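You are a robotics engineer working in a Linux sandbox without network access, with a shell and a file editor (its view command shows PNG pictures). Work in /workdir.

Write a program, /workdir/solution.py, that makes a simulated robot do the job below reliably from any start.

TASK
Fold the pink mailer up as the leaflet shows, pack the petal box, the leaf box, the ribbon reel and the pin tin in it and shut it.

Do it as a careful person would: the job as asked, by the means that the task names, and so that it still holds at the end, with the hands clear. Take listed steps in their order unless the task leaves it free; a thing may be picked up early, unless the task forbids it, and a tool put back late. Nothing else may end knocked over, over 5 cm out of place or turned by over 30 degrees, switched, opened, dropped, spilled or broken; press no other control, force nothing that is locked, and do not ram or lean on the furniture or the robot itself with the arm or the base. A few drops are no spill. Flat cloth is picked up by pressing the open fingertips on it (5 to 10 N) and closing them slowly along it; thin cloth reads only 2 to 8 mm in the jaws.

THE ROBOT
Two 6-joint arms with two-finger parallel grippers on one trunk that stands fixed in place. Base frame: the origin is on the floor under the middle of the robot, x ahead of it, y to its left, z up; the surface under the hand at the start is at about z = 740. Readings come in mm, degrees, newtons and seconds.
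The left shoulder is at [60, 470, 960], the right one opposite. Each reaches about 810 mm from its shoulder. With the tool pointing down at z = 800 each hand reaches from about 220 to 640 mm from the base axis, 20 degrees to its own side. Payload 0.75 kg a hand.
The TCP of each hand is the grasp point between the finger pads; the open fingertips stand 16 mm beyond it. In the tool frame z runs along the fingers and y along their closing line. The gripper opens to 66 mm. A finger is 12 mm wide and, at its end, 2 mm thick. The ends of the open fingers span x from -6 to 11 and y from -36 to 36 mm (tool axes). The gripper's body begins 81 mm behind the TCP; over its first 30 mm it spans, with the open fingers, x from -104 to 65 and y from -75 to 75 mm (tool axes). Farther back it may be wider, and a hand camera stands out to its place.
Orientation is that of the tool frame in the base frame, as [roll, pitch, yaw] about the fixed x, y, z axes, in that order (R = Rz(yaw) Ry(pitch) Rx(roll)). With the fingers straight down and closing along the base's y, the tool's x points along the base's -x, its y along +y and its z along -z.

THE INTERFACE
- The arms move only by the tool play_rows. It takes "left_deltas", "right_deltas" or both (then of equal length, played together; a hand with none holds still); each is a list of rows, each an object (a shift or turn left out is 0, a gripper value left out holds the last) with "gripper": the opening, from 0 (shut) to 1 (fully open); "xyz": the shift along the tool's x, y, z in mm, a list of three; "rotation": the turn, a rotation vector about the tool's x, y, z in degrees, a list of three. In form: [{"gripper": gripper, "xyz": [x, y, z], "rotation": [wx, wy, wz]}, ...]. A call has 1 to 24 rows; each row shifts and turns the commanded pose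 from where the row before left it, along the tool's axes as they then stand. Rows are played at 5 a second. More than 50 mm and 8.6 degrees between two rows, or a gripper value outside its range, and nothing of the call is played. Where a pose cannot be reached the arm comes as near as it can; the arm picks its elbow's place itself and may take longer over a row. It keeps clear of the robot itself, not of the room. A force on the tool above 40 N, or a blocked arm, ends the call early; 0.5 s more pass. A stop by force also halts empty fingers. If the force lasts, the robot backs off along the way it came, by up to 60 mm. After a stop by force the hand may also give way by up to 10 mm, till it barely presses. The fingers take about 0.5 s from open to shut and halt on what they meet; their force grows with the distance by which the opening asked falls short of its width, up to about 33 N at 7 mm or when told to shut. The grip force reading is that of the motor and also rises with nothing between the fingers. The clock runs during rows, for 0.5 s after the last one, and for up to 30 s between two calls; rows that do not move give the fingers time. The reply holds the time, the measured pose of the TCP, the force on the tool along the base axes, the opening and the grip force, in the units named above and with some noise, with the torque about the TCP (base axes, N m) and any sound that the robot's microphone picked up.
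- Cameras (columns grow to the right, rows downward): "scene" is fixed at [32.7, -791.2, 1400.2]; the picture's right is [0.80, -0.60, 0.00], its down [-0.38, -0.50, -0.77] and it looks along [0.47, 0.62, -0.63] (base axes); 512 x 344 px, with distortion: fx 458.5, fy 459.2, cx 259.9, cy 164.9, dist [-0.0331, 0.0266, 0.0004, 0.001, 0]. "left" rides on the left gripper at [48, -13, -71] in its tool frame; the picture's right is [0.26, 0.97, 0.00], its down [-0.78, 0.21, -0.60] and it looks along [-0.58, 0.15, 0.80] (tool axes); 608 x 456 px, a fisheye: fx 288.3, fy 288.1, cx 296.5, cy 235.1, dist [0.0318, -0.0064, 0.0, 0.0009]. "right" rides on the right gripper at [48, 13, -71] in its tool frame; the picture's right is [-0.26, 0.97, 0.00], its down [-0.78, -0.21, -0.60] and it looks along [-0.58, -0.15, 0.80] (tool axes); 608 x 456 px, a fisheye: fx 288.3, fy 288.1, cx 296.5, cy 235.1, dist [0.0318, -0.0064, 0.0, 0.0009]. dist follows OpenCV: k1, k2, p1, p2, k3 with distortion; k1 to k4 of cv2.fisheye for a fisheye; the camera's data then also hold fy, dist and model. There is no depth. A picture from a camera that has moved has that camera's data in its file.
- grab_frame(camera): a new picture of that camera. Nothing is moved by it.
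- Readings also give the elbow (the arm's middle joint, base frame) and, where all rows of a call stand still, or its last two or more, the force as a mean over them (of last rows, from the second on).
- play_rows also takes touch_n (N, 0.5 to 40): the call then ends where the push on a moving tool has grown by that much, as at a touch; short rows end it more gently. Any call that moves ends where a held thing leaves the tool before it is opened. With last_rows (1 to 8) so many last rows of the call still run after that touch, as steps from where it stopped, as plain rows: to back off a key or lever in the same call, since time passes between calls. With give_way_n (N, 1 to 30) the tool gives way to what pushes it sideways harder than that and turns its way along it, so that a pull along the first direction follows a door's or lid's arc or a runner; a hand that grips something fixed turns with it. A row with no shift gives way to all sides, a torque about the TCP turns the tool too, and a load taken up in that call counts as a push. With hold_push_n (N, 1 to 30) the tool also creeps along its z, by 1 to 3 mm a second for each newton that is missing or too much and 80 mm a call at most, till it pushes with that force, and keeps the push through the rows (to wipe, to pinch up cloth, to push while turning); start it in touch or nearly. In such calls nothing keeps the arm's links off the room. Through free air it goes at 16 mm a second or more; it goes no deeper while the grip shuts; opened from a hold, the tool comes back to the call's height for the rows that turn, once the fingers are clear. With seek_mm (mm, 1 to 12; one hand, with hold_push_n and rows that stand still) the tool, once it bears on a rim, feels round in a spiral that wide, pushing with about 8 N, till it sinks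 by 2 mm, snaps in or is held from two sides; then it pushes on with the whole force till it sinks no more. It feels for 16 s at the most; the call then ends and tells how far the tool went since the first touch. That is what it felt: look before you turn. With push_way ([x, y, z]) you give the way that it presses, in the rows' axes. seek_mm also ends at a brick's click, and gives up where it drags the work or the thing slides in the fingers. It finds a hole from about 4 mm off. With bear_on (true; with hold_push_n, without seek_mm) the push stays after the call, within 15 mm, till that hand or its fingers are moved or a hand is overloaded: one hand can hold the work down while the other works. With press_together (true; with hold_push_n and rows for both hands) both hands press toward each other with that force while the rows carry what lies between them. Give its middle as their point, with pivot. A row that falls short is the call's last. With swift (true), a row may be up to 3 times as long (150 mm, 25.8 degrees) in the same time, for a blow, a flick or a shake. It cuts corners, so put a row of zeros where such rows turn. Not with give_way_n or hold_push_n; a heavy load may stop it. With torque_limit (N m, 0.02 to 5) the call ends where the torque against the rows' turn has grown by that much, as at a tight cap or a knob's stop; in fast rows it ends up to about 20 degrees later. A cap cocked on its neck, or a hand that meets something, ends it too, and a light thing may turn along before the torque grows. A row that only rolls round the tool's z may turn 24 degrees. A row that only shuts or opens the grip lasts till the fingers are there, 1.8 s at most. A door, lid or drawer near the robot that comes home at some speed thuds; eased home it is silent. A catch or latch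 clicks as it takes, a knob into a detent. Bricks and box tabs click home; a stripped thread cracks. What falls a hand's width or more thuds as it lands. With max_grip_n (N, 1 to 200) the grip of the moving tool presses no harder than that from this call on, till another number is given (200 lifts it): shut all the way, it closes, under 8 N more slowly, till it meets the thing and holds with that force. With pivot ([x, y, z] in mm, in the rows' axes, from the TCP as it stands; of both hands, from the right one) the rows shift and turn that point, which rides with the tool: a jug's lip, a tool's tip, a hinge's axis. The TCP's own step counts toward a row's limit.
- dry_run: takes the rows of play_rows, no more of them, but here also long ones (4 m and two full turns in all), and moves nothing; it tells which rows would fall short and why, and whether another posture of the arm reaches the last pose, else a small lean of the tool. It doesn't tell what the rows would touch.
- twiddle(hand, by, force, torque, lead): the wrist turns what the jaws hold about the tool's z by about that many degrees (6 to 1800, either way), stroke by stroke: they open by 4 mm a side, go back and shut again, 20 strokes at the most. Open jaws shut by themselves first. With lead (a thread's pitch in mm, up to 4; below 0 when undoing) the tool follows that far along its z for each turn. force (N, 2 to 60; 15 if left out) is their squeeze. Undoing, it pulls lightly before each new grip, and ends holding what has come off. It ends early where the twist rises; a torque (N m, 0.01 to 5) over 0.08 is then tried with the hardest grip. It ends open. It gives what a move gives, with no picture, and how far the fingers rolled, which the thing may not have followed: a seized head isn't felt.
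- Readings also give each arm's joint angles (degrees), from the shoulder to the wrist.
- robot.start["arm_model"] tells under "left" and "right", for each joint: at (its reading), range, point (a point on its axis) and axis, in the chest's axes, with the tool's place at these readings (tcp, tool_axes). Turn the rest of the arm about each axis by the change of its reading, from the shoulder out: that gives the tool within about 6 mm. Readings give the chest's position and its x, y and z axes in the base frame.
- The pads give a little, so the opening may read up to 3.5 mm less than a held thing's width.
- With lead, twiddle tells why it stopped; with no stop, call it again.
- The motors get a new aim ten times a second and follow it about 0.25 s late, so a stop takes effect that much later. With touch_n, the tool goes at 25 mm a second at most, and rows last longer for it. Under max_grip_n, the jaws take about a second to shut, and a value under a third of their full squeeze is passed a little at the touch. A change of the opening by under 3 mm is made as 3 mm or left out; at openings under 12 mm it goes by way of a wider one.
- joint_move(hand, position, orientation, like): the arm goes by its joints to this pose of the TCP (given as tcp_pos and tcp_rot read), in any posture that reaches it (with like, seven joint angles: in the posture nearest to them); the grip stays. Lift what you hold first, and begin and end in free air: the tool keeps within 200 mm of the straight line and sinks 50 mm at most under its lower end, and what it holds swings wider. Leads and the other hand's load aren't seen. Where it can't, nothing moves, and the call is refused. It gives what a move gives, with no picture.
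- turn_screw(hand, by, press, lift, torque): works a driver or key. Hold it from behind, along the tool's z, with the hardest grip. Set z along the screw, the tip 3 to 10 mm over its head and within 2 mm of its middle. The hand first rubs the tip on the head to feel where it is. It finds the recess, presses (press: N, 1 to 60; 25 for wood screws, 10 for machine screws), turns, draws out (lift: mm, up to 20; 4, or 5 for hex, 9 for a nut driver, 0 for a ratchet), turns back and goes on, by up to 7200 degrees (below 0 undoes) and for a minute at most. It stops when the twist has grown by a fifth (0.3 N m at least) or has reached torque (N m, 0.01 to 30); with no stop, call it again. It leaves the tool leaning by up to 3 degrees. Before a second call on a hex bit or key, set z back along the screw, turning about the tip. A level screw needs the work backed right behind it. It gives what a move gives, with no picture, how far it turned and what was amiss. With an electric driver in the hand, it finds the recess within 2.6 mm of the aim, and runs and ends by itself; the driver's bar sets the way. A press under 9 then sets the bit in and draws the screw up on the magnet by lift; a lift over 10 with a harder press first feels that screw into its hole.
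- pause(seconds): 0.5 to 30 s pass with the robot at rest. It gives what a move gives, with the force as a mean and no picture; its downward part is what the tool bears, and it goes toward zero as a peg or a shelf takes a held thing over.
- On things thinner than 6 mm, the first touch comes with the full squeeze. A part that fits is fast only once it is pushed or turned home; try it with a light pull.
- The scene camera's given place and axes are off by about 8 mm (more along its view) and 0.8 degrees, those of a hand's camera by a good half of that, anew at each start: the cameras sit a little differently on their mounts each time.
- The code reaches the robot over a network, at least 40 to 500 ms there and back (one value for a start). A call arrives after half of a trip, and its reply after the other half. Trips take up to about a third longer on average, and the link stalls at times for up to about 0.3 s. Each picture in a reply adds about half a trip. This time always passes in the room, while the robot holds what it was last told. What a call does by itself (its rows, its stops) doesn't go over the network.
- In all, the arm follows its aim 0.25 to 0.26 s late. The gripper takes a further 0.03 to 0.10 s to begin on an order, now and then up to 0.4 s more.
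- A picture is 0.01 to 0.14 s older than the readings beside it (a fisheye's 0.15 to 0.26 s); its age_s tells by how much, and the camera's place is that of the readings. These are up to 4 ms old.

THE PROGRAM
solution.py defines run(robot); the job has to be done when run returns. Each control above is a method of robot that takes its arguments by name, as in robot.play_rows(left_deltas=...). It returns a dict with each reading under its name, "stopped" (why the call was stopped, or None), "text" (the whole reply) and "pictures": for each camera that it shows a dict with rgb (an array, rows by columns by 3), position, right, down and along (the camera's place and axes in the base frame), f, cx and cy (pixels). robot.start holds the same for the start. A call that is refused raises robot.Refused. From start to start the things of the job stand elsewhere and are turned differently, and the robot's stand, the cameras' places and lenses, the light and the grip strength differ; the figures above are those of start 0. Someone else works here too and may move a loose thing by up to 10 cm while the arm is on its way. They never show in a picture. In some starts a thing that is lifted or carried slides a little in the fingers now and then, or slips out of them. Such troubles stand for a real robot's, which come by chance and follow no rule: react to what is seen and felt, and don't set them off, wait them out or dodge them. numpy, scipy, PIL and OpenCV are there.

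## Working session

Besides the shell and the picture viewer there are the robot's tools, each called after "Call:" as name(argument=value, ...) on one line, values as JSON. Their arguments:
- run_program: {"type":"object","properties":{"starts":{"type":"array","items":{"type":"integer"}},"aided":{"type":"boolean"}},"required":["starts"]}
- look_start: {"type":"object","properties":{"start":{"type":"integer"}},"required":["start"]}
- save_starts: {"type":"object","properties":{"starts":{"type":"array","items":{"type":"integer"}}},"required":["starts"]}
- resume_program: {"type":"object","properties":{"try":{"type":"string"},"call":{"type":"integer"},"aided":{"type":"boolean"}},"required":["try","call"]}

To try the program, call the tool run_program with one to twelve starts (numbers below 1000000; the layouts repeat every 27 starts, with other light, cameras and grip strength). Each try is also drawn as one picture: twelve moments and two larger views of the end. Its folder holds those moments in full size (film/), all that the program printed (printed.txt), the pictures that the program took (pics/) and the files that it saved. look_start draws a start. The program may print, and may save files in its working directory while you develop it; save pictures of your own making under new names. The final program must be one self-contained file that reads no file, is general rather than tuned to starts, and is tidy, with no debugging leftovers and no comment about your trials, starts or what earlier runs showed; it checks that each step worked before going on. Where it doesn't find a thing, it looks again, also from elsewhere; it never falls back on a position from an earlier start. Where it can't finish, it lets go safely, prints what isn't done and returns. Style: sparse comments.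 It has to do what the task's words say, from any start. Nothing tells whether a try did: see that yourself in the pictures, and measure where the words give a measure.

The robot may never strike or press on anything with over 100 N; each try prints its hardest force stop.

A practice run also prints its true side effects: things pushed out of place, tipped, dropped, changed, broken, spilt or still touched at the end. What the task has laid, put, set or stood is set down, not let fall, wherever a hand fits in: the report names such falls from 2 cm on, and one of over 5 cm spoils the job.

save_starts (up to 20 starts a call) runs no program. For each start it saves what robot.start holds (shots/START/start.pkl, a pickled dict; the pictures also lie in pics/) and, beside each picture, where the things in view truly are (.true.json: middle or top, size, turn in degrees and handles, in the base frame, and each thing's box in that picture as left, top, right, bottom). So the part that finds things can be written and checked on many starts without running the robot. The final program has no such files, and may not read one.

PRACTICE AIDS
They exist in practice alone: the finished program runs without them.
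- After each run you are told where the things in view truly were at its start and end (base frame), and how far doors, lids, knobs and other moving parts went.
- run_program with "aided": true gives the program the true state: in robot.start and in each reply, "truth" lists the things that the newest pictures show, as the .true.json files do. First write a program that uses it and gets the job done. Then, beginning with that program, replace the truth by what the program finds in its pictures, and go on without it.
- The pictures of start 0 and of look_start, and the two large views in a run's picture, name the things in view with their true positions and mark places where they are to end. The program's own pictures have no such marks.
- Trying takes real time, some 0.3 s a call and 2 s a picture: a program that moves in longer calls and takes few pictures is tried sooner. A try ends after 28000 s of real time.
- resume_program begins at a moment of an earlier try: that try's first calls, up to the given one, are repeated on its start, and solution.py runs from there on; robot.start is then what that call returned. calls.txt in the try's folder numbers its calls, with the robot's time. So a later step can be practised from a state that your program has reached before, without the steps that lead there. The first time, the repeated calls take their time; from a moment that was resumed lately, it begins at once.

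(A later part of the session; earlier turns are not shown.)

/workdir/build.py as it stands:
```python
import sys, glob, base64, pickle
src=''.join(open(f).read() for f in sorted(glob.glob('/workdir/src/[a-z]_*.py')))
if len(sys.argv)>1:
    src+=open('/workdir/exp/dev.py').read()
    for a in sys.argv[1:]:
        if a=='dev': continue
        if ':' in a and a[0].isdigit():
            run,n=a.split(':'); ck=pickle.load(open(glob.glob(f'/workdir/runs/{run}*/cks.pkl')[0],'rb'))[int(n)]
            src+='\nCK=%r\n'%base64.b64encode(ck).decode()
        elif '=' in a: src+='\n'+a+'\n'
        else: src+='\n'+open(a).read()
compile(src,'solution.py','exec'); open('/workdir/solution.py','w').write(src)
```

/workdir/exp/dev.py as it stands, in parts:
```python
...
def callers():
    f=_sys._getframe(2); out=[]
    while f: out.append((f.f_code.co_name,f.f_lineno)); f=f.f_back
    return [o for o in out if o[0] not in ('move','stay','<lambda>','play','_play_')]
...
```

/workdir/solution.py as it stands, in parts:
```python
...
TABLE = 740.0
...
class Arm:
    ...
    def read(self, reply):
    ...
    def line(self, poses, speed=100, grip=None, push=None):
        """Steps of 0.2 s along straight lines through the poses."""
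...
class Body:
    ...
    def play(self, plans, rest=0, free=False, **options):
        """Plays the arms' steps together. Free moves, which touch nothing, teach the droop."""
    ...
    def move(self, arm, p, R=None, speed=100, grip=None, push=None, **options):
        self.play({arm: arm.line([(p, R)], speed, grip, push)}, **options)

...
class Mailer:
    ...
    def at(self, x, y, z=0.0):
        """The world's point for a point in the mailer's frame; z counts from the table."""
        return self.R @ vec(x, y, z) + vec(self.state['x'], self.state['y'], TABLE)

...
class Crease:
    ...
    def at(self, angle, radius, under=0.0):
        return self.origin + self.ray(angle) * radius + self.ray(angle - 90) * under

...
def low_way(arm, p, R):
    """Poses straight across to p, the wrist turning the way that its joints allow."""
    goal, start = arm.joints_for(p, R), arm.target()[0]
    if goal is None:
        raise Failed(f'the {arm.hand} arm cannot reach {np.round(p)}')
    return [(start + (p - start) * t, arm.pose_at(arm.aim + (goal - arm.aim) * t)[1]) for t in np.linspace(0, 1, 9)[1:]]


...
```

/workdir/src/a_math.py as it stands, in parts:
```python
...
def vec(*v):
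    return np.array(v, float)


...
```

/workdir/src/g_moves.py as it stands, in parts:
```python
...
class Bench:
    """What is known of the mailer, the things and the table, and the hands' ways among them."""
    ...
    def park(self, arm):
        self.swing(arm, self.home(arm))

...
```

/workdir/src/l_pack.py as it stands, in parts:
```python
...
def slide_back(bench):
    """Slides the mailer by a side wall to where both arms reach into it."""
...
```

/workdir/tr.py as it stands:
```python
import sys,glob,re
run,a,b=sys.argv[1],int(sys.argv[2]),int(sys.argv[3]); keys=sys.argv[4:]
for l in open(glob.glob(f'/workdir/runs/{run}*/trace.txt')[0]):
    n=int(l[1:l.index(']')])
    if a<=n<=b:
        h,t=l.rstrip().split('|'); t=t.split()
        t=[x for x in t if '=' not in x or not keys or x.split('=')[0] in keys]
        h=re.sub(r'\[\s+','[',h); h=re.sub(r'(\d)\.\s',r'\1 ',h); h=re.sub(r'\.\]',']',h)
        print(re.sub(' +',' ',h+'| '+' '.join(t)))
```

```bash
cd /workdir; head -12 runs/072_start37/log.txt | cut -c1-130; python3 tr.py 072_start37 426 445 X | cut -c1-130; cat src/k_walls.py | sed -n 54,200p
```

```text
[426] 819s pack the leaf box
   [441] hover leaf box True [ 584.  -366.5  107.7] err [-4.  -1.5 -0.3] z748 t0
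   [444] hover leaf box True [ 585.3 -366.   107.7] err [-2.7 -1.  -0.3] z748 t0
   [466] 888s put_in r [0.62] M 367,-0 -90 (-2.0 +0.7 -0.5 z0 t0) F=90 B=89 L=-52 T=6 Lfe=90 Lbe=90 Lo=90 Lt=81 Li=98 Rfe=90 Rbe=9
   [469] seen_inside leaf box True [370.5 -32.3  -1. ] err [-2.5 -0.3 -0.1] z751 t0
[469] 895s pack the ribbon reel
   [473] hover ribbon reel True [428.5 332.2   0. ] err [-1.5 -0.8  0. ] z749 t0
   [475] hover ribbon reel True [428.5 331.5   0. ] err [-1.5 -1.5  0. ] z749 t0
   [495] 946s put_in l [0.64] M 367,-2 -90 (-2.0 -1.0 -0.1 z0 t0) F=90 B=88 L=-52 T=6 Lfe=90 Lbe=90 Lo=90 Lt=81 Li=98 Rfe=90 Rbe=9
   [498] seen_inside ribbon reel True [370.   29.2   0. ] err [-2.   0.2  0. ] z770 t0
[498] 954s pack the pin tin
   [502] hover pin tin True [ 447.8 -354.     0. ] err [-4.2  0.   0. ] z748 t0
[427] park>swing:1231 l p[-370 -60.6 211.6] e[-0.6 -0.4 1.6] F[3 4 2] w66.1 | M369,-1,741 -90 t0
[428] park>swing:1231 r p[371.5 -54.6 209.9] e[0.9 -2 -0.1] F[0 1 0] w66.1 | M369,-1,741 -90 t0
[429] park>swing:1231 l p[-370.3 -60.9 211.3] e[-0.9 -0.7 1.3] F[2 2 1] w66.1 | M369,-1,741 -90 t0
[430] travel>swing:1231 r p[365 288.7 61.7] e[1.2 0.1 -0.3] F[2 -12 2] w0.0 | M369,-1,741 -90 t0
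[431] press>approach:1245 r p[365.1 289.2 25.7] e[1.2 0.6 0.7] F[-1 2 3] w0.0 | M369,-1,741 -90 t0
[433] slide_out>press:1257 r p[365.4 287.6 18.1] e[1.5 -1.1 2.1] F[3 -11 10] w0.0 | M369,-1,741 -90 t0
[434] slide_out>press:1258 r p[365.4 287.8 18 ] e[1.5 -0.8 2 ] F[1 -0 10] w0.0 | M369,-1,741 -90 t0
[435] pick>slide_out:1536 r p[366 220.3 18 ] e[1.5 1.7 2 ] F[-1 9 3] w0.0 | M369,-1,741 -90 t0
[436] slide_out>let_go:1265 r p[366.1 219.5 18.2] e[1.5 0.9 2.2] F[0 3 1] w0.0 | M369,-1,741 -90 t0
[437] slide_out>let_go:1269 r p[364.5 217.9 62.1] e[-0 -0.7 -3.9] F[-0 1 -4] w0.0 | M369,-1,741 -90 t0
[438] park>swing:1231 l p[-371.1 -61.5 210.5] e[-1.7 -1.3 0.5] F[0 1 0] w66.1 | M369,-1,741 -90 t0
[440] travel>swing:1231 r p[361.3 217.9 94.1] e[-3.3 -0.7 -0.9] F[0 -5 1] w66.1 | M369,-1,741 -90 t0
[442] pick>hover:1549 r p[363.3 220.3 34.5] e[-1 -1 -0.5] F[0 1 2] w66.1 | M369,-1,741 -90 t0
[443] hover>settle:457 r p[363.4 221.1 34.5] e[-0.9 -0.2 -0.5] F[2 -8 2] w66.1 | M369,-1,741 -90 t0
[445] carry>pick:1585 r p[363.3 222.8 25.9] e[-0.5 0.2 0.9] F[1 -8 1] w66.1 | M369,-1,741 -90 t0

def best_crease(bench, arm, name, alongs, poses):
    options = [Crease(bench.mailer, name, along, camera) for along in alongs for camera in (1, -1)]
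    return max(options, key=lambda crease: ease(arm, poses(crease)))


def pry(bench, arm, name, depth):
    """Lifts the edge of a flat panel: one fingertip pins the card before the crease, the other rubs the edge up."""
    body, lean, start = bench.body, 27, (87, 87, 85.5, 88)[bench.retry % 4]

    def rocked(crease, anchor, angle, width):
        return anchor + crease.ray(angle - 90) * width / 2, crease.tool(angle)

    def poses(crease):
        return [rocked(crease, crease.at(0, depth + 4 - OPEN, -CARD / 2), angle, OPEN) for angle in (start, 100, 90 + lean)]

    crease = best_crease(bench, arm, name, (-30, 30), poses)
    p, R = poses(crease)[0]
    bench.park(bench.other(arm))
    bench.approach(arm, (p, R), EZ * 45, EZ * 6, OPEN, 1.2)
    body.move(arm, p - EZ * 2, speed=20, push=-3 * EZ)
    body.play({arm: arm.stay(1, (OPEN + depth + 6) / 2) + arm.stay(2, depth + 6)})
    outward = np.sign(R[:, 1] @ crease.out)
    arm.lever = -outward * 20
    body.stay(arm, 3, push=-15 * EZ - 1.5 * crease.out)
    body.stay(arm, 6, grip=depth - 8, max_grip_n=10)
    arm.lever = -outward * arm.width / 2
    anchor = arm.target()[0] - crease.ray(start - 90) * arm.width / 2
    body.play({arm: [(arm.joints_for(*rocked(crease, anchor, angle, arm.width), arm.aim), arm.grip, arm.push)
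                     for angle in np.linspace(start, 90 + lean, 24)[1:]]}, rest=8)
    body.stay(arm, 2, push=-7 * EZ)
    body.move(arm, *rocked(crease, anchor, 90 + lean, OPEN), grip=OPEN, push=NO_PUSH, max_grip_n=200)
    bench.let_go(arm, OPEN, crease.ray(70) * 45)
    bench.expect({name: (5, 6)}, 8, 3)
    bench.look(arm, name, focus=bench.mailer.local(crease.origin)[:2] * 0.7)


def hook(bench, arm, crease, angle, depth, wrist, floor):
    """Sets the outer fingertip down before a panel's lifted edge. Gives its place under the edge and its way there."""
    edge, way = crease.at(angle, depth, CARD / 2), crease.ray(wrist - 5.6)
    height = crease.plane(edge)[1]
    tip = edge - way * (height - np.clip(height - 5, floor, 2.5)) / way[2]
    pose = crease.outer_finger(tip, wrist, 30)
    bench.approach(arm, pose, edge - tip + crease.out * 15 + EZ * 35, crease.out * 12 + EZ * 4, 30, 1.2)
    bench.body.move(arm, pose[0] + crease.out * 10, speed=20)
    return tip, way


def raise_front(bench, arm):
    body, mailer, other, wrist = bench.body, bench.mailer, bench.other(arm), 52
    angle = mailer.state['front']
    if angle < 2.5:
        return pry(bench, arm, 'front', 53.2)

    def finger(crease, p):
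        return crease.outer_finger(p, wrist, 30)

    def arc(start, end):
        return [finger(crease, crease.at(t, 41, CARD / 2)) for t in np.linspace(start, end, 2 + int(abs(end - start) / 12))[1:]]

    crease = best_crease(bench, arm, 'front', (-30, 30), lambda c: [finger(c, c.at(t, 43)) for t in (5, 90, 160)])
    bench.park(arm)
    bench.press(other, *mailer.hand_pose((0, 15, 3), (0, 42), (arm.side, 0)), 16)
    if angle < 22:
        tip, way = hook(bench, arm, crease, angle, 53.2, wrist, -0.5)
        under = norm(crease.at(angle, 53.2, CARD / 2) - tip)
        body.move(arm, *finger(crease, tip), speed=30, push=-2 * crease.out)
        body.play({arm: arm.line([finger(crease, crease.at(t, 53.2, CARD / 2) - way * k) for t, k in (
            (angle + 8, under + 1), (max(28, angle + 14), (under + 13) / 2), (42, 12))], 30, push=2 * crease.ray(120))})
        angle = 42
    else:
        angle -= 14
        bench.approach(arm, finger(crease, crease.at(angle, 41, CARD / 2)), crease.ray(wrist) * 50, NO_PUSH, 30, 2)
    for top in (100, 130, 151):
        body.play({arm: arm.line(arc(angle, top), 50, push=crease.ray(top + 90) * min(0.06 * top, 8))}, rest=2)
        angle = top
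    body.pause(12)
    body.play({arm: arm.line(arc(angle, 70), 50, push=NO_PUSH)})
    body.move(arm, arm.target()[0] + crease.ray(60) * 40)
    bench.expect({'front': (88, 30), 'left front ear': (-8, 12), 'right front ear': (-8, 12)})
    bench.let_go(other, 0, EZ * 45 + mailer.R[:, 1] * 20)
    bench.park(other)
    bench.look(arm, 'front')


def raise_back(bench, arm):
    """Slips a finger under the lid, pinches it and folds the back wall by it; the lid stays bent open."""
    body, mailer, other, wrist = bench.body, bench.mailer, bench.other(arm), 55
    angle, s = mailer.state['back'], other.side
    if angle < 30 and mailer.state['flap'] + angle < 2.5:
        return pry(bench, arm, 'flap', 47.8)

    def pinch(angle, lid):
        return crease.at(angle, WALL_H) + crease.ray(lid) * 69, crease.tool(lid)

    def arc(start, end):
        return [pinch(t, min(t, wrist)) for t in np.linspace(start, end, 2 + int(abs(end - start) / 10))[1:]]

    flap = best_crease(bench, arm, 'flap', (0,), lambda c: [c.outer_finger(c.at(t, 45), w, 30) for t, w in ((5, 60), (90, 100))])
    crease = Crease(mailer, 'back', 0)
    crease.camera = flap.camera
    bench.park(arm)
    bench.press(other, *mailer.hand_pose((-45 * s, -12, 3), (-14 * s, -14), (s, 0)), 16)
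    if angle < 30:
        tip, _ = hook(bench, arm, flap, mailer.state['flap'], 47.8, 60, 0.5)
        body.move(arm, tip - 2 * crease.out + flap.ray(150) * 15, speed=30)
        body.play({arm: arm.line([crease.outer_finger(crease.at(t, r, CARD / 2), w, 30) for t, r, w in (
            (6, 196, 52), (12, 190, 42), (18, 175, 36), (21, 150, 33), (22, 122, 32))], 50)})
        angle = 24
        body.move(arm, crease.at(angle, 122), crease.tool(30), speed=30, grip=0, rest=3)
    else:
        p, R = pinch(angle, angle + mailer.state['lid'])
        bench.approach(arm, (p, R), -R[:, 2] * 105, -R[:, 2] * 90, 55)
        body.move(arm, p, speed=50)
        body.stay(arm, 4, grip=0)
    if arm.width > 0.8:
        for top in (top for top in (55, 90, 130, 160) if top > angle):
            push = crease.ray(top + 90) * min(0.06 * top, 8) - 2 * crease.ray(top)
            body.play({arm: arm.line(arc(angle, top), 40, push=push)}, rest=2)
            angle = top
        body.pause(20)
        body.play({arm: arm.line(arc(angle, 90), 40, push=NO_PUSH)}, rest=1)
        bench.expect({'back': (86, 15), 'lid': (-51, 15), 'left back ear': (-25, 15), 'right back ear': (-25, 15),
                      'left wing': (1, 3), 'right wing': (1, 3), 'flap': (None, 4), 'front': (None, 4)})
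    else:
        bench.expect({name: (None, 8) for name in ('back', 'lid', 'flap')})
    bench.let_go(arm, 60, crease.ray(50) * 100)
    bench.let_go(other, 0, EZ * 70)
    bench.park(other)
    bench.look(arm, 'back', 'lid', focus=(0, 50))


def raise_walls(bench):
    mailer, station = bench.mailer, flat_station(bench)
    state, front = mailer.state, bench.left if station[1] > 0 else bench.right
    back = bench.other(front)

    def in_place():
        return state['front'] > 20 or near(mailer, station, *((22, 8) if state['flap'] < 2.5 else (50, 15)))

    bench.work_through(
        ('turn the blank', in_place, partial(drag, bench, station)),
        ('lift the flap', lambda: state['flap'] >= 2.5 or state['front'] > 20, partial(pry, bench, back, 'flap', 47.8), 'flap'),
        ('raise the front wall', lambda: state['front'] > 72, partial(raise_front, bench, front), 'front'),
        ('raise the back wall', lambda: state['back'] > 68, partial(raise_back, bench, back), 'back', 'lid', 'flap'), tries=10)
```

```bash
cd /workdir; cat > exp/p2.py <<'E'
def PREP(bench):
    global BOX_STATION
    keep=BOX_STATION; BOX_STATION=vec(400,45,-112)
    slide_back(bench)
    for arm in bench.arms: bench.park(arm)
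    BOX_STATION=keep
_moved=Bench.moved; ONCE=[0]
def _moved_(bench,arm):
    if callers()[0][0]=='put_in':
        ONCE[0]+=1
        if ONCE[0] in (1,3): return True
    return _moved(bench,arm)
Bench.moved=_moved_
E
python3 build.py dev exp/p2.py 071_start37:426
```

```text
(no output)
```

Call:
resume_program(try="071_start37", call=426, aided=true)

```text
start 37: the program ran to its end; ended at 1485 s after 402 calls; force stops 0; side effects: none; picture: runs/073_start37/film.png
truly, at the start (base frame, mm): pink mailer middle [356.0, -130.0, 741.0], turned -94.0 degrees; petal box middle [360.0, 234.0, 749.0], turned 36.0 degrees; pink mailer inside top [360.0, -130.0, 743.0], turned -94.0 degrees; leaf box middle [579.0, -346.0, 748.0], turned 112.0 degrees; ribbon reel middle [462.0, 271.0, 749.0], turned -68.0 degrees; pin tin middle [452.0, -354.0, 748.0], turned -4.0 degrees; pink mailer right back ear middle [428.0, -244.0, 741.0], turned to 0.0 degrees (shut 90.0, open 0.0); pink mailer right outer wall middle [348.0, -245.0, 741.0], turned to -0.0 degrees (shut 90.0, open 0.0); pink mailer right wall top middle [346.0, -274.0, 741.0], turned to 0.0 degrees (shut 90.0, open 0.0); pink mailer right inner wall middle [344.0, -304.0, 741.0], turned to 0.0 degrees (shut 90.0, open 0.0); pink mailer back wall middle [437.0, -136.0, 741.0], turned to -0.0 degrees (shut 90.0, open 0.0); pink mailer right front ear middle [269.0, -233.0, 741.0], turned to -0.0 degrees (shut 90.0, open 0.0); pink mailer right lid wing middle [511.0, -237.0, 741.0], turned to 0.0 degrees (shut 90.0, open 0.0); pink mailer front wall middle [276.0, -124.0, 741.0], turned to 0.0 degrees (shut 90.0, open 0.0); pink mailer lid middle [516.0, -141.0, 741.0], turned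 to -0.0 degrees (shut 90.0, open 0.0); pink mailer left front ear middle [284.0, -16.0, 741.0], turned to -0.0 degrees (shut 90.0, open 0.0)
truly, at the end (base frame, mm): pink mailer middle [346.0, 0.0, 741.0], turned -101.0 degrees; pink mailer inside top [350.0, 0.0, 743.0], turned -101.0 degrees; pink mailer right wall top middle [331.0, -83.0, 795.0], turned to 81.2 degrees (shut 90.0, open 0.0); pink mailer left wall top middle [362.0, 84.0, 795.0], turned to 81.8 degrees (shut 90.0, open 0.0); pink mailer right outer wall middle [330.0, -87.0, 768.0], turned to 89.5 degrees (shut 90.0, open 0.0); pink mailer left outer wall middle [363.0, 87.0, 768.0], turned to 89.5 degrees (shut 90.0, open 0.0); pink mailer right inner wall middle [331.0, -80.0, 770.0], turned to 98.0 degrees (shut 90.0, open 0.0); pink mailer left inner wall middle [361.0, 80.0, 769.0], turned to 97.4 degrees (shut 90.0, open 0.0); pink mailer right lid wing middle [333.0, -71.0, 773.0], turned to 103.2 degrees (shut 90.0, open 0.0); pink mailer left lid wing middle [360.0, 72.0, 773.0], turned to 101.9 degrees (shut 90.0, open 0.0); pink mailer lid middle [347.0, 0.0, 792.0], turned to 91.5 degrees (shut 90.0, open 0.0); pink mailer front wall middle [292.0, 10.0, 768.0], turned to 89.2 degrees (shut 90.0, open 0.0); pink mailer tuck flap middle [295.0, 10.0, 767.0], turned to 88.0 degrees (shut 90.0, open 0.0); pink mailer back wall middle [399.0, -10.0, 768.0], turned to 91.0 degrees (shut 90.0, open 0.0)
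truly, parts that move: pink mailer right back ear turns from 90 (shut) to 0 (open) degrees: 0 at the start, 0 to 89.5 on the way, 89.5 at the end; pink mailer right outer wall turns from 90 (shut) to 0 (open) degrees: -0 at the start, -0 to 89.9 on the way, 89.5 at the end; pink mailer right wall top turns from 90 (shut) to 0 (open) degrees: 0 at the start, 0 to 81.8 on the way, 81.2 at the end; pink mailer right inner wall turns from 90 (shut) to 0 (open) degrees: 0 at the start, 0 to 98.7 on the way, 98 at the end; pink mailer back wall turns from 90 (shut) to 0 (open) degrees: -0 at the start, -0 to 91.4 on the way, 91 at the end; pink mailer right front ear turns from 90 (shut) to 0 (open) degrees: -0 at the start, -0 to 89.5 on the way, 89.5 at the end; pink mailer right lid wing turns from 90 (shut) to 0 (open) degrees: 0 at the start, -0.4 to 172 on the way, 103.2 at the end; pink mailer front wall turns from 90 (shut) to 0 (open) degrees: 0 at the start, 0 to 89.7 on the way, 89.2 at the end
While trying to pack the leaf box: the way into the mailer is not clear.
While trying to pack the ribbon reel: the way into the mailer is not clear.
DONE
repeats {'slide the mailer back': 2, 'pack the leaf box': 2, 'pack the ribbon reel': 2} clicks 4
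```

```bash
cd /workdir; cat runs/073_start37/log.txt | sed 's/F=9.*Ri=[0-9]*//' | cut -c1-130
```

```text
   [442] 841s slide_back l [0.72] M 402,44 -112 (-2.5 -1.7 +0.3 z0 t0) 
[444] 845s slide the mailer back
   [460] 868s slide_back l [0.66] M 366,-2 -90 (-2.2 -1.1 +0.5 z0 t0) 
[460] 868s pack the leaf box
   [475] hover leaf box True [ 584.  -365.8  106.5] err [-4.  -1.8 -1.5] z748 t0
   [478] hover leaf box True [ 584.5 -366.   107.2] err [-3.5 -2.  -0.8] z748 t0
While trying to pack the leaf box: the way into the mailer is not clear.
   [504] 946s attempt l [0.64] M 396,-44 -83 (-1.8 -1.6 -0.4 z0 t0) 
   [507] 951s attempt r [0.65] M 396,-42 -84 (-2.1 -0.0 -0.7 z0 t0) 
[508] 954s slide the mailer back
   [522] 974s slide_back r [0.57] M 366,-0 -90 (-1.5 -0.0 +0.2 z0 t0) 
[522] 974s pack the leaf box
   [525] hover leaf box True [ 584.8 -365.7  107.2] err [-4.2 -1.7  0.2] z748 t0
   [527] hover leaf box True [ 585.3 -365.2  106.5] err [-3.7 -1.2 -0.5] z748 t0
   [554] 1025s put_in r [0.64] M 365,-1 -90 (-1.9 +1.3 -0.1 z0 t0) 
   [557] seen_inside leaf box True [365.3 -36.2   0. ] err [-2.7 -0.2  0. ] z751 t0
[557] 1033s pack the ribbon reel
   [561] hover ribbon reel True [428.5 332.2   0. ] err [-1.5 -0.8  0. ] z749 t0
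   [563] hover ribbon reel True [427.8 332.2   0. ] err [-2.2 -0.8  0. ] z749 t0
While trying to pack the ribbon reel: the way into the mailer is not clear.
   [589] 1095s attempt l [0.64] M 365,-3 -89 (-2.0 -1.5 +0.5 z0 t0) 
   [592] 1100s attempt r [0.62] M 365,-2 -90 (-2.2 +0.4 +0.1 z0 t0) 
[593] 1103s pack the ribbon reel
   [596] hover ribbon reel True [428.5 331.5   0. ] err [-1.5 -1.5  0. ] z749 t0
   [599] hover ribbon reel True [429.3 329.3   0. ] err [-0.7 -3.7  0. ] z749 t0
   [621] 1150s put_in l [0.67] M 365,-3 -90 (-2.3 -1.0 +0.4 z0 t0) 
   [624] seen_inside ribbon reel True [369.2  25.5   0. ] err [-2.8 -0.5  0. ] z770 t0
[624] 1158s pack the pin tin
   [628] hover pin tin True [ 447.8 -354.7    0. ] err [-4.2 -0.7  0. ] z748 t0
   [630] hover pin tin True [ 447.7 -353.8    0. ] err [-4.3  0.2  0. ] z748 t0
   [650] 1208s put_in r [0.62] M 365,-2 -90 (-2.0 -0.1 +0.2 z0 t0) 
   [653] seen_inside pin tin True [367.  -38.5   0. ] err [-2.   0.5  0. ] z768 t0
[653] 1216s fold the right wing
   [666] 1244s take_over_lid r [0.66] M 365,0 -91 (-1.6 +1.5 +0.1 z0 t0) 
   [699] 1287s take_over_lid l [0.66] M 364,-1 -91 (-1.9 -1.2 +0.5 z0 t0)  Rw=172
[699] 1287s fold the left wing
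   [741] 1344s fold_far_wing l [0.67] M 362,-3 -91 (-1.9 -2.4 -0.4 z0 t0)  Rw=172
[741] 1344s fold the flap
   [765] 1378s fold_flap l [0.62] M 363,-3 -92 (-1.9 -2.0 +0.6 z0 t0)  Rw=172
[765] 1378s tuck in the flap
   [774] 1394s tuck r [0.66] M 358,2 -98 (-1.7 +1.6 -0.2 z0 t0)  Rw=103
   [782] 1407s tuck l [0.74] M 358,-2 -98 (-2.4 -2.1 +0.3 z0 t0)  Rw=103
   [824] 1477s check_lid l [0.76] M 344,-2 -101 (-1.6 -1.7 +0.2 z0 t0)  Rw=103
DONE
[828] 1485s real 646s cpu 8 M346,0,741 -101 t0 F=89 L=92 Lo=90 Lt=82 Li=97 Lw=102 Rbe=90 Ro=90 Rt=81 Ri=98 Rw=103
```

```bash
cd /workdir; python3 tr.py 073_start37 479 503 X | cut -c1-140; python3 tr.py 073_start37 570 586 X | cut -c1-140
```

```text
[479] carry>pick:1585 r p[365 219.8 27.6] e[-0.8 4.3 2.6] F[0 -3 2] w66.1 | M368,-1,741 -90 t0
[480] pick>settle:457 r p[366.1 214.2 23 ] e[0.3 -1.4 -2 ] F[0 -3 1] w66.1 | M368,-1,741 -90 t0
[481] pick>settle:457 r p[366.6 213.8 22.8] e[0.8 -1.8 -2.2] F[-2 6 -2] w66.1 | M368,-1,741 -90 t0
[482] pick>settle:457 r p[366.3 216 24.1] e[0.5 0.5 -0.9] F[-3 11 -4] w66.1 | M368,-1,741 -90 t0
[483] carry>pick:1587 r p[366.3 216.4 7.2] e[0.5 0.8 2.2] F[-0 1 2] w66.1 | M368,-1,741 -90 t0
[484] carry>pick:1588 r p[366.6 213.9 3.9] e[0.8 -1.6 -1.1] F[-1 1 3] w35.0 | M368,-1,741 -90 t0
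[485] carry>pick:1590 r p[366.6 214 31.1] e[0.7 -1.6 -2.9] F[0 1 -4] w35.0 | M368,-1,741 -90 t0
[486] carry>put_in:2136 r p[216.1 0.9 31.4] e[1.1 -2.1 -2.6] F[-3 5 -3] w35.0 | M368,-1,741 -90 t0
[487] carry>put_in:2138 r p[146 2.4 65.4] e[1 -0.6 -2.2] F[0 -0 -4] w35.0 | M368,-1,741 -90 t0
[488] carry>put_in:2142 r p[34.1 1.8 66.8] e[0.6 -1.2 -0.8] F[8 -6 0] w35.0 | M368,-1,741 -90 t0
[489] carry>put_in:2145 r p[33.1 2.2 66.9] e[-0.4 -0.8 -0.7] F[9 -4 2] w35.0 | M368,-1,741 -90 t0
[491] carry>put_in:2146 r p[365.9 214.2 66.5] e[0.1 -1.4 -1.1] F[1 -10 1] w35.0 | M398,-42,741 -83 t0
[492] set_down>lower:1609 r p[365.8 215.9 54 ] e[-0 0.4 -0.2] F[0 2 2] w35.0 | M398,-42,741 -83 t0
[493] set_down>lower:1609 r p[366 215.2 40.5] e[0.2 -0.3 -0.3] F[-0 1 2] w35.0 | M398,-42,741 -83 t0
[494] set_down>lower:1609 r p[366.2 214.7 26.9] e[0.4 -0.8 -0.5] F[-0 0 2] w35.0 | M398,-42,741 -83 t0
[495] set_down>lower:1609 r p[366.8 213.2 11.8] e[1 -2.3 -2.2] F[1 -3 1] w35.0 | M398,-42,741 -83 t0
[496] set_down>settle:457 r p[366.1 215.7 13.1] e[0.3 0.1 -0.9] F[0 -1 -2] w35.0 | M398,-42,741 -83 t0
[497] carry>set_down:1621 r p[366.1 217.4 6.9] e[0.3 1.8 2.9] F[1 -2 7] w35.0 | M398,-42,741 -83 t0
[498] carry>set_down:1623 r p[365.9 217.1 4.1] e[0.1 1.6 0.1] F[-1 -2 2] w56.0 | M398,-42,741 -83 t0
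[499] carry>set_down:1624 r p[366.4 216.4 3.9] e[0.6 0.9 -0.1] F[1 -9 2] w56.0 | M398,-42,741 -83 t0
[500] carry>set_down:1625 r p[367.3 215.5 72.3] e[1.5 -0 -2.7] F[-1 3 -3] w56.0 | M398,-42,741 -83 t0
[501] park>swing:1231 l p[-375.4 -53.4 210.3] e[-2.9 -0.9 0.3] F[0 1 -0] w66.1 | M398,-42,741 -83 t0
[502] park>swing:1231 r p[367.8 -59.1 210 ] e[0.4 -0.1 -0 ] F[-0 5 1] w56.0 | M398,-42,741 -83 t0
[503] look>swing:1231 l p[-131 -22.9 135 ] e[-0.8 0.9 -0 ] F[-4 -4 1] w66.1 | M398,-42,741 -83 t0
[570] carry>put_in:2142 l p[-29.8 3.2 67.7] e[-1.5 0.6 0.1] F[-8 -5 -1] w49.0 | M367,-2,741 -90 t0
[571] carry>put_in:2145 l p[-29.1 2.2 67.5] e[-0.9 -0.3 -0.1] F[-9 -6 1] w49.0 | M367,-2,741 -90 t0
[573] carry>put_in:2146 l p[-333.9 61.7 66.7] e[-0.9 -0.5 -0.9] F[3 6 -3] w49.0 | M367,-2,741 -90 t0
[574] set_down>lower:1609 l p[-333.8 61.5 54.1] e[-0.7 -0.7 -0.1] F[1 1 2] w49.0 | M367,-2,741 -90 t0
[575] set_down>lower:1609 l p[-333.3 62.3 41.2] e[-0.2 0.1 0.4] F[0 1 2] w49.0 | M367,-2,741 -90 t0
[576] set_down>lower:1609 l p[-333.5 62.8 27 ] e[-0.5 0.5 -0.4] F[1 1 2] w49.0 | M367,-2,741 -90 t0
[577] set_down>lower:1609 l p[-335.4 61.3 12.5] e[-2.4 -1 -1.5] F[-0 -1 2] w49.0 | M367,-2,741 -90 t0
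[578] set_down>settle:457 l p[-332.9 63.4 14.8] e[0.2 1.2 0.8] F[-1 -1 -4] w49.0 | M367,-2,741 -90 t0
[579] set_down>settle:457 l p[-331.6 63.3 15 ] e[1.4 1 1 ] F[1 6 -4] w49.0 | M367,-2,741 -90 t0
[580] set_down>settle:457 l p[-333.4 61.2 13.2] e[-0.4 -1 -0.8] F[-1 -0 1] w49.0 | M367,-2,741 -90 t0
[581] set_down>settle:457 l p[-332.9 62.3 13.6] e[0.1 0 -0.4] F[-2 -5 2] w49.0 | M367,-2,741 -90 t0
[582] carry>set_down:1621 l p[-332.5 63 3.8] e[0.5 0.8 -0.2] F[-2 -3 2] w49.0 | M367,-2,741 -90 t0
[583] carry>set_down:1623 l p[-332.5 62.9 3.5] e[0.5 0.7 -0.5] F[-2 -2 1] w66.1 | M367,-2,741 -90 t0
[584] carry>set_down:1624 l p[-332.7 62.4 3.6] e[0.3 0.2 -0.4] F[-1 -2 1] w66.1 | M367,-2,741 -90 t0
[585] carry>set_down:1625 l p[-332.8 61.6 75.4] e[0.2 -0.7 0.4] F[-1 -0 -3] w66.1 | M367,-2,741 -90 t0
[586] park>swing:1231 l p[-372.1 -56.3 212 ] e[-1.4 -0.7 2 ] F[0 3 0] w66.1 | M367,-2,741 -90 t0
```

```bash
cd /workdir && ls && cat src/l_pack.py
```

```text
build.py
ed.py
exp
fake.py
lg.py
mont.py
old
pics
plan.py
runs
shots
show.py
shs.py
solution.py
src
start0
t1.py
t10.py
t11.py
t12.py
t13.py
t14.py
t15.py
t16.py
t17.py
t18.py
t2.py
t3.py
t4.py
t5.py
t6.py
t7.py
t8.py
t9.py
tr.py
util.py
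v
viz.py
wt.py


# ---------------------------------------------------------------- packing

def at_station(bench):
    return near(bench.mailer, BOX_STATION, 22, 12)


def slide_back(bench):
    """Slides the mailer by a side wall to where both arms reach into it."""
    body, mailer = bench.body, bench.mailer
    arm = max(bench.arms, key=lambda arm: ease(arm, [side_pinch(mailer, arm, 32)]))
    bench.park(bench.other(arm))
    hold_side(bench, arm, 32)
    body.stay(arm, 2, push=NO_PUSH)
    body.play({arm: arm.line([side_pinch(Mailer(*place), arm, 34) for place in slide(mailer.place, BOX_STATION, 5)], 40)})
    mailer.state.update(zip(POSE, BOX_STATION))
    body.settle(arm)
    bench.let_go(arm, 30)
    bench.expect(shift=12, turn=6)
    bench.look(arm)


def seen_inside(bench, arm, thing):
    """Looks for the thing in the mailer, first from above its spot and then from above the middle."""
    mailer, base = bench.mailer, thing.base
    thing.place = vec(*mailer.at(*thing.spot)[:2], mailer.state['yaw'] + 90)
    for spot, bases in ((thing.spot, [base]), ((0, 0), [base, CARD, CARD + 18])):
        bench.travel(arm, *mailer.hand_pose((*spot, 120), (0, 0), (0, 1)), OPEN)
        camera = bench.body.picture(arm.hand)
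        for thing.base in bases:
            if sight(bench, thing, [camera], 130):
                thing.spot = mailer.local(thing.middle())[:2]
                return True
    thing.base = base
    return False


def put_in(bench, arm, thing, below, beside):
    """Stands a box on the mailer's floor or a round thing on a box."""
    body, mailer, s, (start, turn) = bench.body, bench.mailer, -arm.side, arm.target()
    if below:
        (x, y), base = np.clip(below.spot, (-35, -8), (35, 14)), below.base + below.height
    else:
        side = -np.sign(beside.spot[0]) if beside else s
        x, y, base = side * (47 - 0.375 * thing.width), 3, CARD
    R, over = frame(-EZ, x=mailer.R[:, 1]), CARD + WALL_H + 7 + GRASP_Z
    body.play({arm: arm.line(low_way(arm, mailer.at(s * 215, y, CARRY_Z), R), 90)}, free=True)
    if holds(arm, thing):
        body.play({arm: arm.line([(mailer.at(s * 175, y, CARRY_Z), R), (mailer.at(s * 145, y, over), R)], 70)}, free=True)
    if not holds(arm, thing):
        bench.let_go(arm, OPEN, EZ * 60)
        return search(bench, thing)
    body.move(arm, mailer.at(x, y, over), speed=70, free=True)
    body.settle(arm, within=2)
    if holds(arm, thing) and (bench.moved(arm) or not lower(bench, arm, TABLE + base + GRASP_Z + 9)):
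        body.move(arm, mailer.at(x, y, over), speed=50)
        body.play({arm: arm.line(low_way(arm, vec(*start[:2], TABLE + over), turn), 90)}, free=True)
        raise Failed('the way into the mailer is not clear')
    stands = holds(arm, thing) and set_down(bench, arm, thing, TABLE + base + GRASP_Z, 7)
    thing.spot, thing.base = vec(x, y), base
    body.move(arm, mailer.at(x, y, 120), grip=OPEN, max_grip_n=200)
    bench.expect(shift=3, turn=2)
    bench.look(arm)
    if not at_station(bench):
        slide_back(bench)
        bench.park(bench.other(arm))
    if not seen_inside(bench, arm, thing) and not stands:
        thing.base = 0.0
        search(bench, thing)


def pack(bench):
    petals, leaves, reel, tin = bench.things
    bench.work_through(
        ('slide the mailer back', partial(at_station, bench), partial(slide_back, bench)),
        *((f'pack the {thing.name}', lambda thing=thing: thing.base > 0, partial(carry, bench, put_in, thing, below, beside))
          for thing, below, beside in ((petals, None, None), (leaves, None, petals), (reel, petals, None), (tin, leaves, None))))
```

```bash
cd /workdir && cat src/j_things.py && grep -n "def low_way" -A25 src/*.py
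```

```text
# ---------------------------------------------------------------- handling the things

GRASP_Z, CARRY_Z, GENTLE = 5.0, 34.0, 8
BOX_STATION = vec(365, 0, -90)


def grips(bench, arm, thing):
    """Tool turns with which the arm can take the thing, the most upright and comfortable first."""
    near = [other.points() for other in bench.things if other is not thing and other.base < 1]
    near = np.concatenate(near + [np.zeros((0, 3))])
    obstacles, p = bench.obstacles(arm), thing.middle(GRASP_Z)
    for lean in (0, 10, 20, 30, 40):
        found = []
        for yaw in range(0, 360, 20) if thing.round else thing.place[2] + vec(0, 180):
            for R in (frame(-EZ, x=rot_z(yaw)[:, 0]) @ rot_y(tilt) for tilt in {lean, -lean}):
                comfort = ease(arm, [(p, R), (p + EZ * 45, R), (p - R[:, 2] * 90, R)])
                if comfort < 0:
                    continue
                q = arm.joints_for(p, R)
                room = bench.room(arm, q, OPEN, obstacles)[[0, 4]].min() + 7
                room = min(room, gaps((p, R), OPEN, near)[0], hand_points((p, R), OPEN)[:len(CASING_POINTS), 2].min() - TABLE - 25)
                if room > 0:
                    found.append((min(comfort, 15) + 2 * min(room, 12) - abs(q[5] + 90) / 20, R))
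        if found:
            return max(found, key=lambda f: f[0])[1]
    return None


def slide_plan(bench, thing):
    """An arm, a turn of its tool and a goal for sliding the thing to where there is more room and better reach."""
    top, outline = thing.middle(thing.height), thing.points()
    around = np.concatenate([mailer_points(bench.mailer)] + [other.points() for other in bench.things if other is not thing])

    def clearance(shift):
        return cdist((outline + shift)[:, :2], around[:, :2]).min()

    shifts = [rot_z(a)[:, 0] * 70 for a in range(0, 360, 30)]
    shifts = [s for s in shifts if min(clearance(s * t) for t in (0.25, 0.5, 0.75, 1)) > min(clearance(0), 15) - 1]
    for arm in sorted(bench.arms, key=lambda arm: -arm.side * top[1]):
        obstacles, comfortable = bench.obstacles(arm), vec(400, 330 * arm.side, top[2])
        for shift in sorted(shifts, key=lambda s: norm(top + s - comfortable) - min(clearance(s), 60))[:3]:
            for lean, way, camera in product((10, 22, 35), range(0, 360, 45), range(0, 360, 90)):
                R = leaning(lean * rot_z(way)[:2, 0], rot_z(camera)[:2, 0])
                poses = [(top + offset, R) for offset in (EZ * 45, 0, shift, shift + EZ * 50)]
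                if ease(arm, poses, 0) > 3 and all(bench.room(arm, arm.joints_for(*pose), 0, obstacles)[[0, 4]].min() > -5 for pose in poses):
                    return arm, R, top + shift
    raise Failed(f'the {thing.name} is out of reach')


def slide_out(bench, thing):
    """Slides a thing that cannot be gripped where it lies, with the shut fingertips on its top."""
    arm, R, goal = slide_plan(bench, thing)
    bench.park(bench.other(arm))
    bench.press(arm, thing.middle(thing.height), R, 4)
    bench.body.move(arm, goal - EZ, speed=40, rest=1)
    thing.place = vec(*goal[:2], thing.place[2])
    bench.let_go(arm, 0, EZ * 50)


def hover(bench, arm, thing, R, sure):
    """Comes down to the thing in stages, looking at each. Gives the tool's turn, or None if the thing has gone."""
    body = bench.body
    for stage in range(4):
        place = thing.place
        if stage == 0:
            bench.travel(arm, thing.middle(GRASP_Z) - R[:, 2] * 90, R, OPEN)
        else:
            body.move(arm, thing.middle(GRASP_Z + 30), R, free=True, rest=1)
            body.settle(arm)
        if not sight(bench, thing, [body.picture(arm.hand)], 130) and not sure:
            return None
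        turn = 0 if thing.round else wrap(thing.place[2] - place[2], 180)
        moved = norm((thing.place - place)[:2])
        if moved > 25 or abs(turn) > 15:
            return None
        R = rot_z(turn) @ R
        if stage and moved < 8:
            return R
    return None


def holds(arm, thing):
    return -6 < arm.width - thing.width < 4


def pick(bench, thing):
    """Takes the thing up, a little above the table. Gives the arm that holds it."""
    body = bench.body
    for attempt in range(8):
        searched = attempt in (2, 4, 6)
        if searched:
            search(bench, thing)
        for arm in sorted(bench.arms, key=lambda arm: -arm.side * thing.place[1]):
            bench.park(bench.other(arm))
            R = grips(bench, arm, thing)
            if R is not None:
                R = hover(bench, arm, thing, R, searched)
                break
        else:
            slide_out(bench, thing)
        if R is None:
            continue
        p = thing.middle(GRASP_Z)
        body.move(arm, p + EZ * 20, R, speed=60, free=True)
        body.settle(arm)
        body.move(arm, p, speed=40)
        body.stay(arm, 5, grip=0, max_grip_n=GENTLE)
        if holds(arm, thing):
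            body.move(arm, p + EZ * (CARRY_Z - GRASP_Z), speed=50)
            if holds(arm, thing):
                return arm
        bench.let_go(arm, OPEN, EZ * 60)
    raise Failed(f'the {thing.name} could not be picked up')


def low_way(arm, p, R):
    """Poses straight across to p, the wrist turning the way that its joints allow."""
    goal, start = arm.joints_for(p, R), arm.target()[0]
    if goal is None:
        raise Failed(f'the {arm.hand} arm cannot reach {np.round(p)}')
    return [(start + (p - start) * t, arm.pose_at(arm.aim + (goal - arm.aim) * t)[1]) for t in np.linspace(0, 1, 9)[1:]]


def lower(bench, arm, z):
    """Lowers the hand in short moves to that height, or until something bears it. Tells whether it got there."""
    p = arm.target()[0]
    for height in np.linspace(p[2], z, 2 + int(abs(p[2] - z) / 16))[1:]:
        bench.body.move(arm, vec(*p[:2], height), speed=50, free=True)
        if arm.pose()[0][2] > height + 6:
            return False
    return True


def set_down(bench, arm, thing, z, opening=20):
    """Lowers the thing till it stands, the fingertips to that height at most, and lets go. Tells whether it was still held."""
    body, p = bench.body, arm.target()[0]
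    if p[2] < z + 10 or lower(bench, arm, z + 9):
        body.settle(arm)
        if holds(arm, thing):
            body.move(arm, vec(*p[:2], z - 1), speed=20, push=-2 * EZ, rest=1)
    held = holds(arm, thing)
    body.stay(arm, 4, grip=min(OPEN, thing.width + opening), max_grip_n=200)
    body.stay(arm, 1, push=NO_PUSH)
    body.move(arm, vec(*p[:2], TABLE + 75), speed=50)
    return held


def carry(bench, way, thing, *more):
    """Picks the thing up and takes it on its way. If that fails it is set down before the hand backs off."""
    arm = pick(bench, thing)
    try:
        way(bench, arm, thing, *more)
    except Failed:
        if arm.grip < 1 and holds(arm, thing):
            set_down(bench, arm, thing, TABLE + GRASP_Z)
        raise


def work_area(bench):
    """The cells of the table that the mailer and the low hands will pass over."""
    station = flat_station(bench)
    mask = np.any([footprint(Mailer(*place)) for place in slide(bench.mailer.place, station)], 0)
    for place in (station, BOX_STATION):
        mask |= np.linalg.norm(GRID - place[:2], axis=-1) < 210
    for place, x, ys in ((station, 60, (0, 310)), (BOX_STATION, 260, (-45, 45))):
        local = (GRID - place[:2]) @ rot_z(place[2])[:2, :2]
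        mask |= (np.abs(local[..., 0]) < x) & (local[..., 1] > ys[0]) & (local[..., 1] < ys[1])
    return mask


def out_of_the_way(bench, thing, area):
    arm = bench.left if thing.place[1] > 0 else bench.right
    upright = ease(arm, [(thing.middle(z), DOWN) for z in (GRASP_Z, 95)]) > 0
    return upright and np.linalg.norm(GRID[area] - thing.place[:2], axis=1).min() > thing.length / 2 + 25


def put_aside(bench, arm, thing, area):
    start, R = arm.target()
    free = (cv2.erode(bench.table.open, disc(7), borderValue=0) > 0) & (cv2.dilate(area.astype(np.uint8), disc(7.5)) == 0)
    free &= GRID[..., 1] * arm.side > 0
    for other in bench.things:
        free &= other is thing or np.linalg.norm(GRID - other.place[:2], axis=-1) > 100
    places = sorted(GRID[free], key=lambda p: norm(p - start[:2]) + 0.5 * norm(p - (340, 380 * arm.side)))
    for p, turn in ((vec(*place, TABLE + GRASP_Z), turn) for place in places for turn in (0, 35, -35)):
        if all(ease(arm, [(p + EZ * z, tool) for z in (0, 90)]) > 8 for tool in (DOWN, rot_z(turn) @ R)):
            bench.body.play({arm: arm.line(low_way(arm, vec(*p[:2], start[2]), rot_z(turn) @ R), 80)}, free=True)
            break
    else:
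        p, turn = vec(*start[:2], TABLE + GRASP_Z), 0
    if set_down(bench, arm, thing, p[2]):
        thing.place = vec(*p[:2], thing.place[2] + turn)
    else:
        search(bench, thing)


def clear_table(bench):
    area = work_area(bench)
    bench.work_through(*((f'put the {thing.name} aside', partial(out_of_the_way, bench, thing, area),
                          partial(carry, bench, put_aside, thing, area))
                         for thing in sorted(bench.things, key=lambda thing: -abs(thing.place[1]))))
src/j_things.py:118:def low_way(arm, p, R):
src/j_things.py-119-    """Poses straight across to p, the wrist turning the way that its joints allow."""
src/j_things.py-120-    goal, start = arm.joints_for(p, R), arm.target()[0]
src/j_things.py-121-    if goal is None:
src/j_things.py-122-        raise Failed(f'the {arm.hand} arm cannot reach {np.round(p)}')
src/j_things.py-123-    return [(start + (p - start) * t, arm.pose_at(arm.aim + (goal - arm.aim) * t)[1]) for t in np.linspace(0, 1, 9)[1:]]
src/j_things.py-124-
src/j_things.py-125-
src/j_things.py-126-def lower(bench, arm, z):
src/j_things.py-127-    """Lowers the hand in short moves to that height, or until something bears it. Tells whether it got there."""
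src/j_things.py-128-    p = arm.target()[0]
src/j_things.py-129-    for height in np.linspace(p[2], z, 2 + int(abs(p[2] - z) / 16))[1:]:
src/j_things.py-130-        bench.body.move(arm, vec(*p[:2], height), speed=50, free=True)
src/j_things.py-131-        if arm.pose()[0][2] > height + 6:
src/j_things.py-132-            return False
src/j_things.py-133-    return True
src/j_things.py-134-
src/j_things.py-135-
src/j_things.py-136-def set_down(bench, arm, thing, z, opening=20):
src/j_things.py-137-    """Lowers the thing till it stands, the fingertips to that height at most, and lets go. Tells whether it was still held."""
src/j_things.py-138-    body, p = bench.body, arm.target()[0]
src/j_things.py-139-    if p[2] < z + 10 or lower(bench, arm, z + 9):
src/j_things.py-140-        body.settle(arm)
src/j_things.py-141-        if holds(arm, thing):
src/j_things.py-142-            body.move(arm, vec(*p[:2], z - 1), speed=20, push=-2 * EZ, rest=1)
src/j_things.py-143-    held = holds(arm, thing)
```

```bash
cd /workdir && cat exp/p2.py && cat build.py && ls runs | tail -30
```

```text
def PREP(bench):
    global BOX_STATION
    keep=BOX_STATION; BOX_STATION=vec(400,45,-112)
    slide_back(bench)
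    for arm in bench.arms: bench.park(arm)
    BOX_STATION=keep
_moved=Bench.moved; ONCE=[0]
def _moved_(bench,arm):
    if callers()[0][0]=='put_in':
        ONCE[0]+=1
        if ONCE[0] in (1,3): return True
    return _moved(bench,arm)
Bench.moved=_moved_
import sys, glob, base64, pickle
src=''.join(open(f).read() for f in sorted(glob.glob('/workdir/src/[a-z]_*.py')))
if len(sys.argv)>1:
    src+=open('/workdir/exp/dev.py').read()
    for a in sys.argv[1:]:
        if a=='dev': continue
        if ':' in a and a[0].isdigit():
            run,n=a.split(':'); ck=pickle.load(open(glob.glob(f'/workdir/runs/{run}*/cks.pkl')[0],'rb'))[int(n)]
            src+='\nCK=%r\n'%base64.b64encode(ck).decode()
        elif '=' in a: src+='\n'+a+'\n'
        else: src+='\n'+open(a).read()
compile(src,'solution.py','exec'); open('/workdir/solution.py','w').write(src)
066_start225
066_start250
066_start28
066_start30
066_start33
066_start34
066_start40
066_start41
066_start43
066_start45
066_start48
066_start49
067_start40
068_start40
069_start40
070_start40
071_start27
071_start29
071_start31
071_start32
071_start35
071_start36
071_start37
071_start38
071_start39
071_start40
071_start46
071_start53
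072_start37
073_start37
```

```bash
cd /workdir && python3 - <<'E'
p='src/l_pack.py'
s=open(p).read()
old="""        body.move(arm, mailer.at(x, y, over), speed=50)
        body.play({arm: arm.line(low_way(arm, vec(*start[:2], TABLE + over), turn), 90)}, free=True)
"""
new="""        body.move(arm, mailer.at(x, y, over), speed=50)
        body.move(arm, mailer.at(s * 215, y, over), speed=70, free=True)
        body.play({arm: arm.line(low_way(arm, vec(*start[:2], TABLE + over), turn), 90)}, free=True)
"""
assert old in s
open(p,'w').write(s.replace(old,new))
E
python3 build.py dev exp/p2.py 071_start37:426 && tail -c 300 solution.py
```

```text
ZDt/ZiPV8ivVmoXeA/PQXZjfUguQTWg/0+jvQ8bq2zSxXcwglhyjBdmDpMF6YQ04WpxHRhSjFdmFpMF6YY04WpxnRhygX200L7XUKAoQuhIIgPDwlMF0ID04UQwXQhVDBdCBlMF0IH04UQchN/ni6EFKYLoSXwl4eYID4oXniTuMGPxA1+JG7wI3GDH4kb/Ejc4EfiBj8SN/iRuMGPxA1+JG7wg7/SCPEjcYMfiRv8SNzgR+IGPxI3+JG4wY/EDX6c4s/TXeNH4gY/Ejf4wV/tSLNC5meyhv0fvfRikA=='
```

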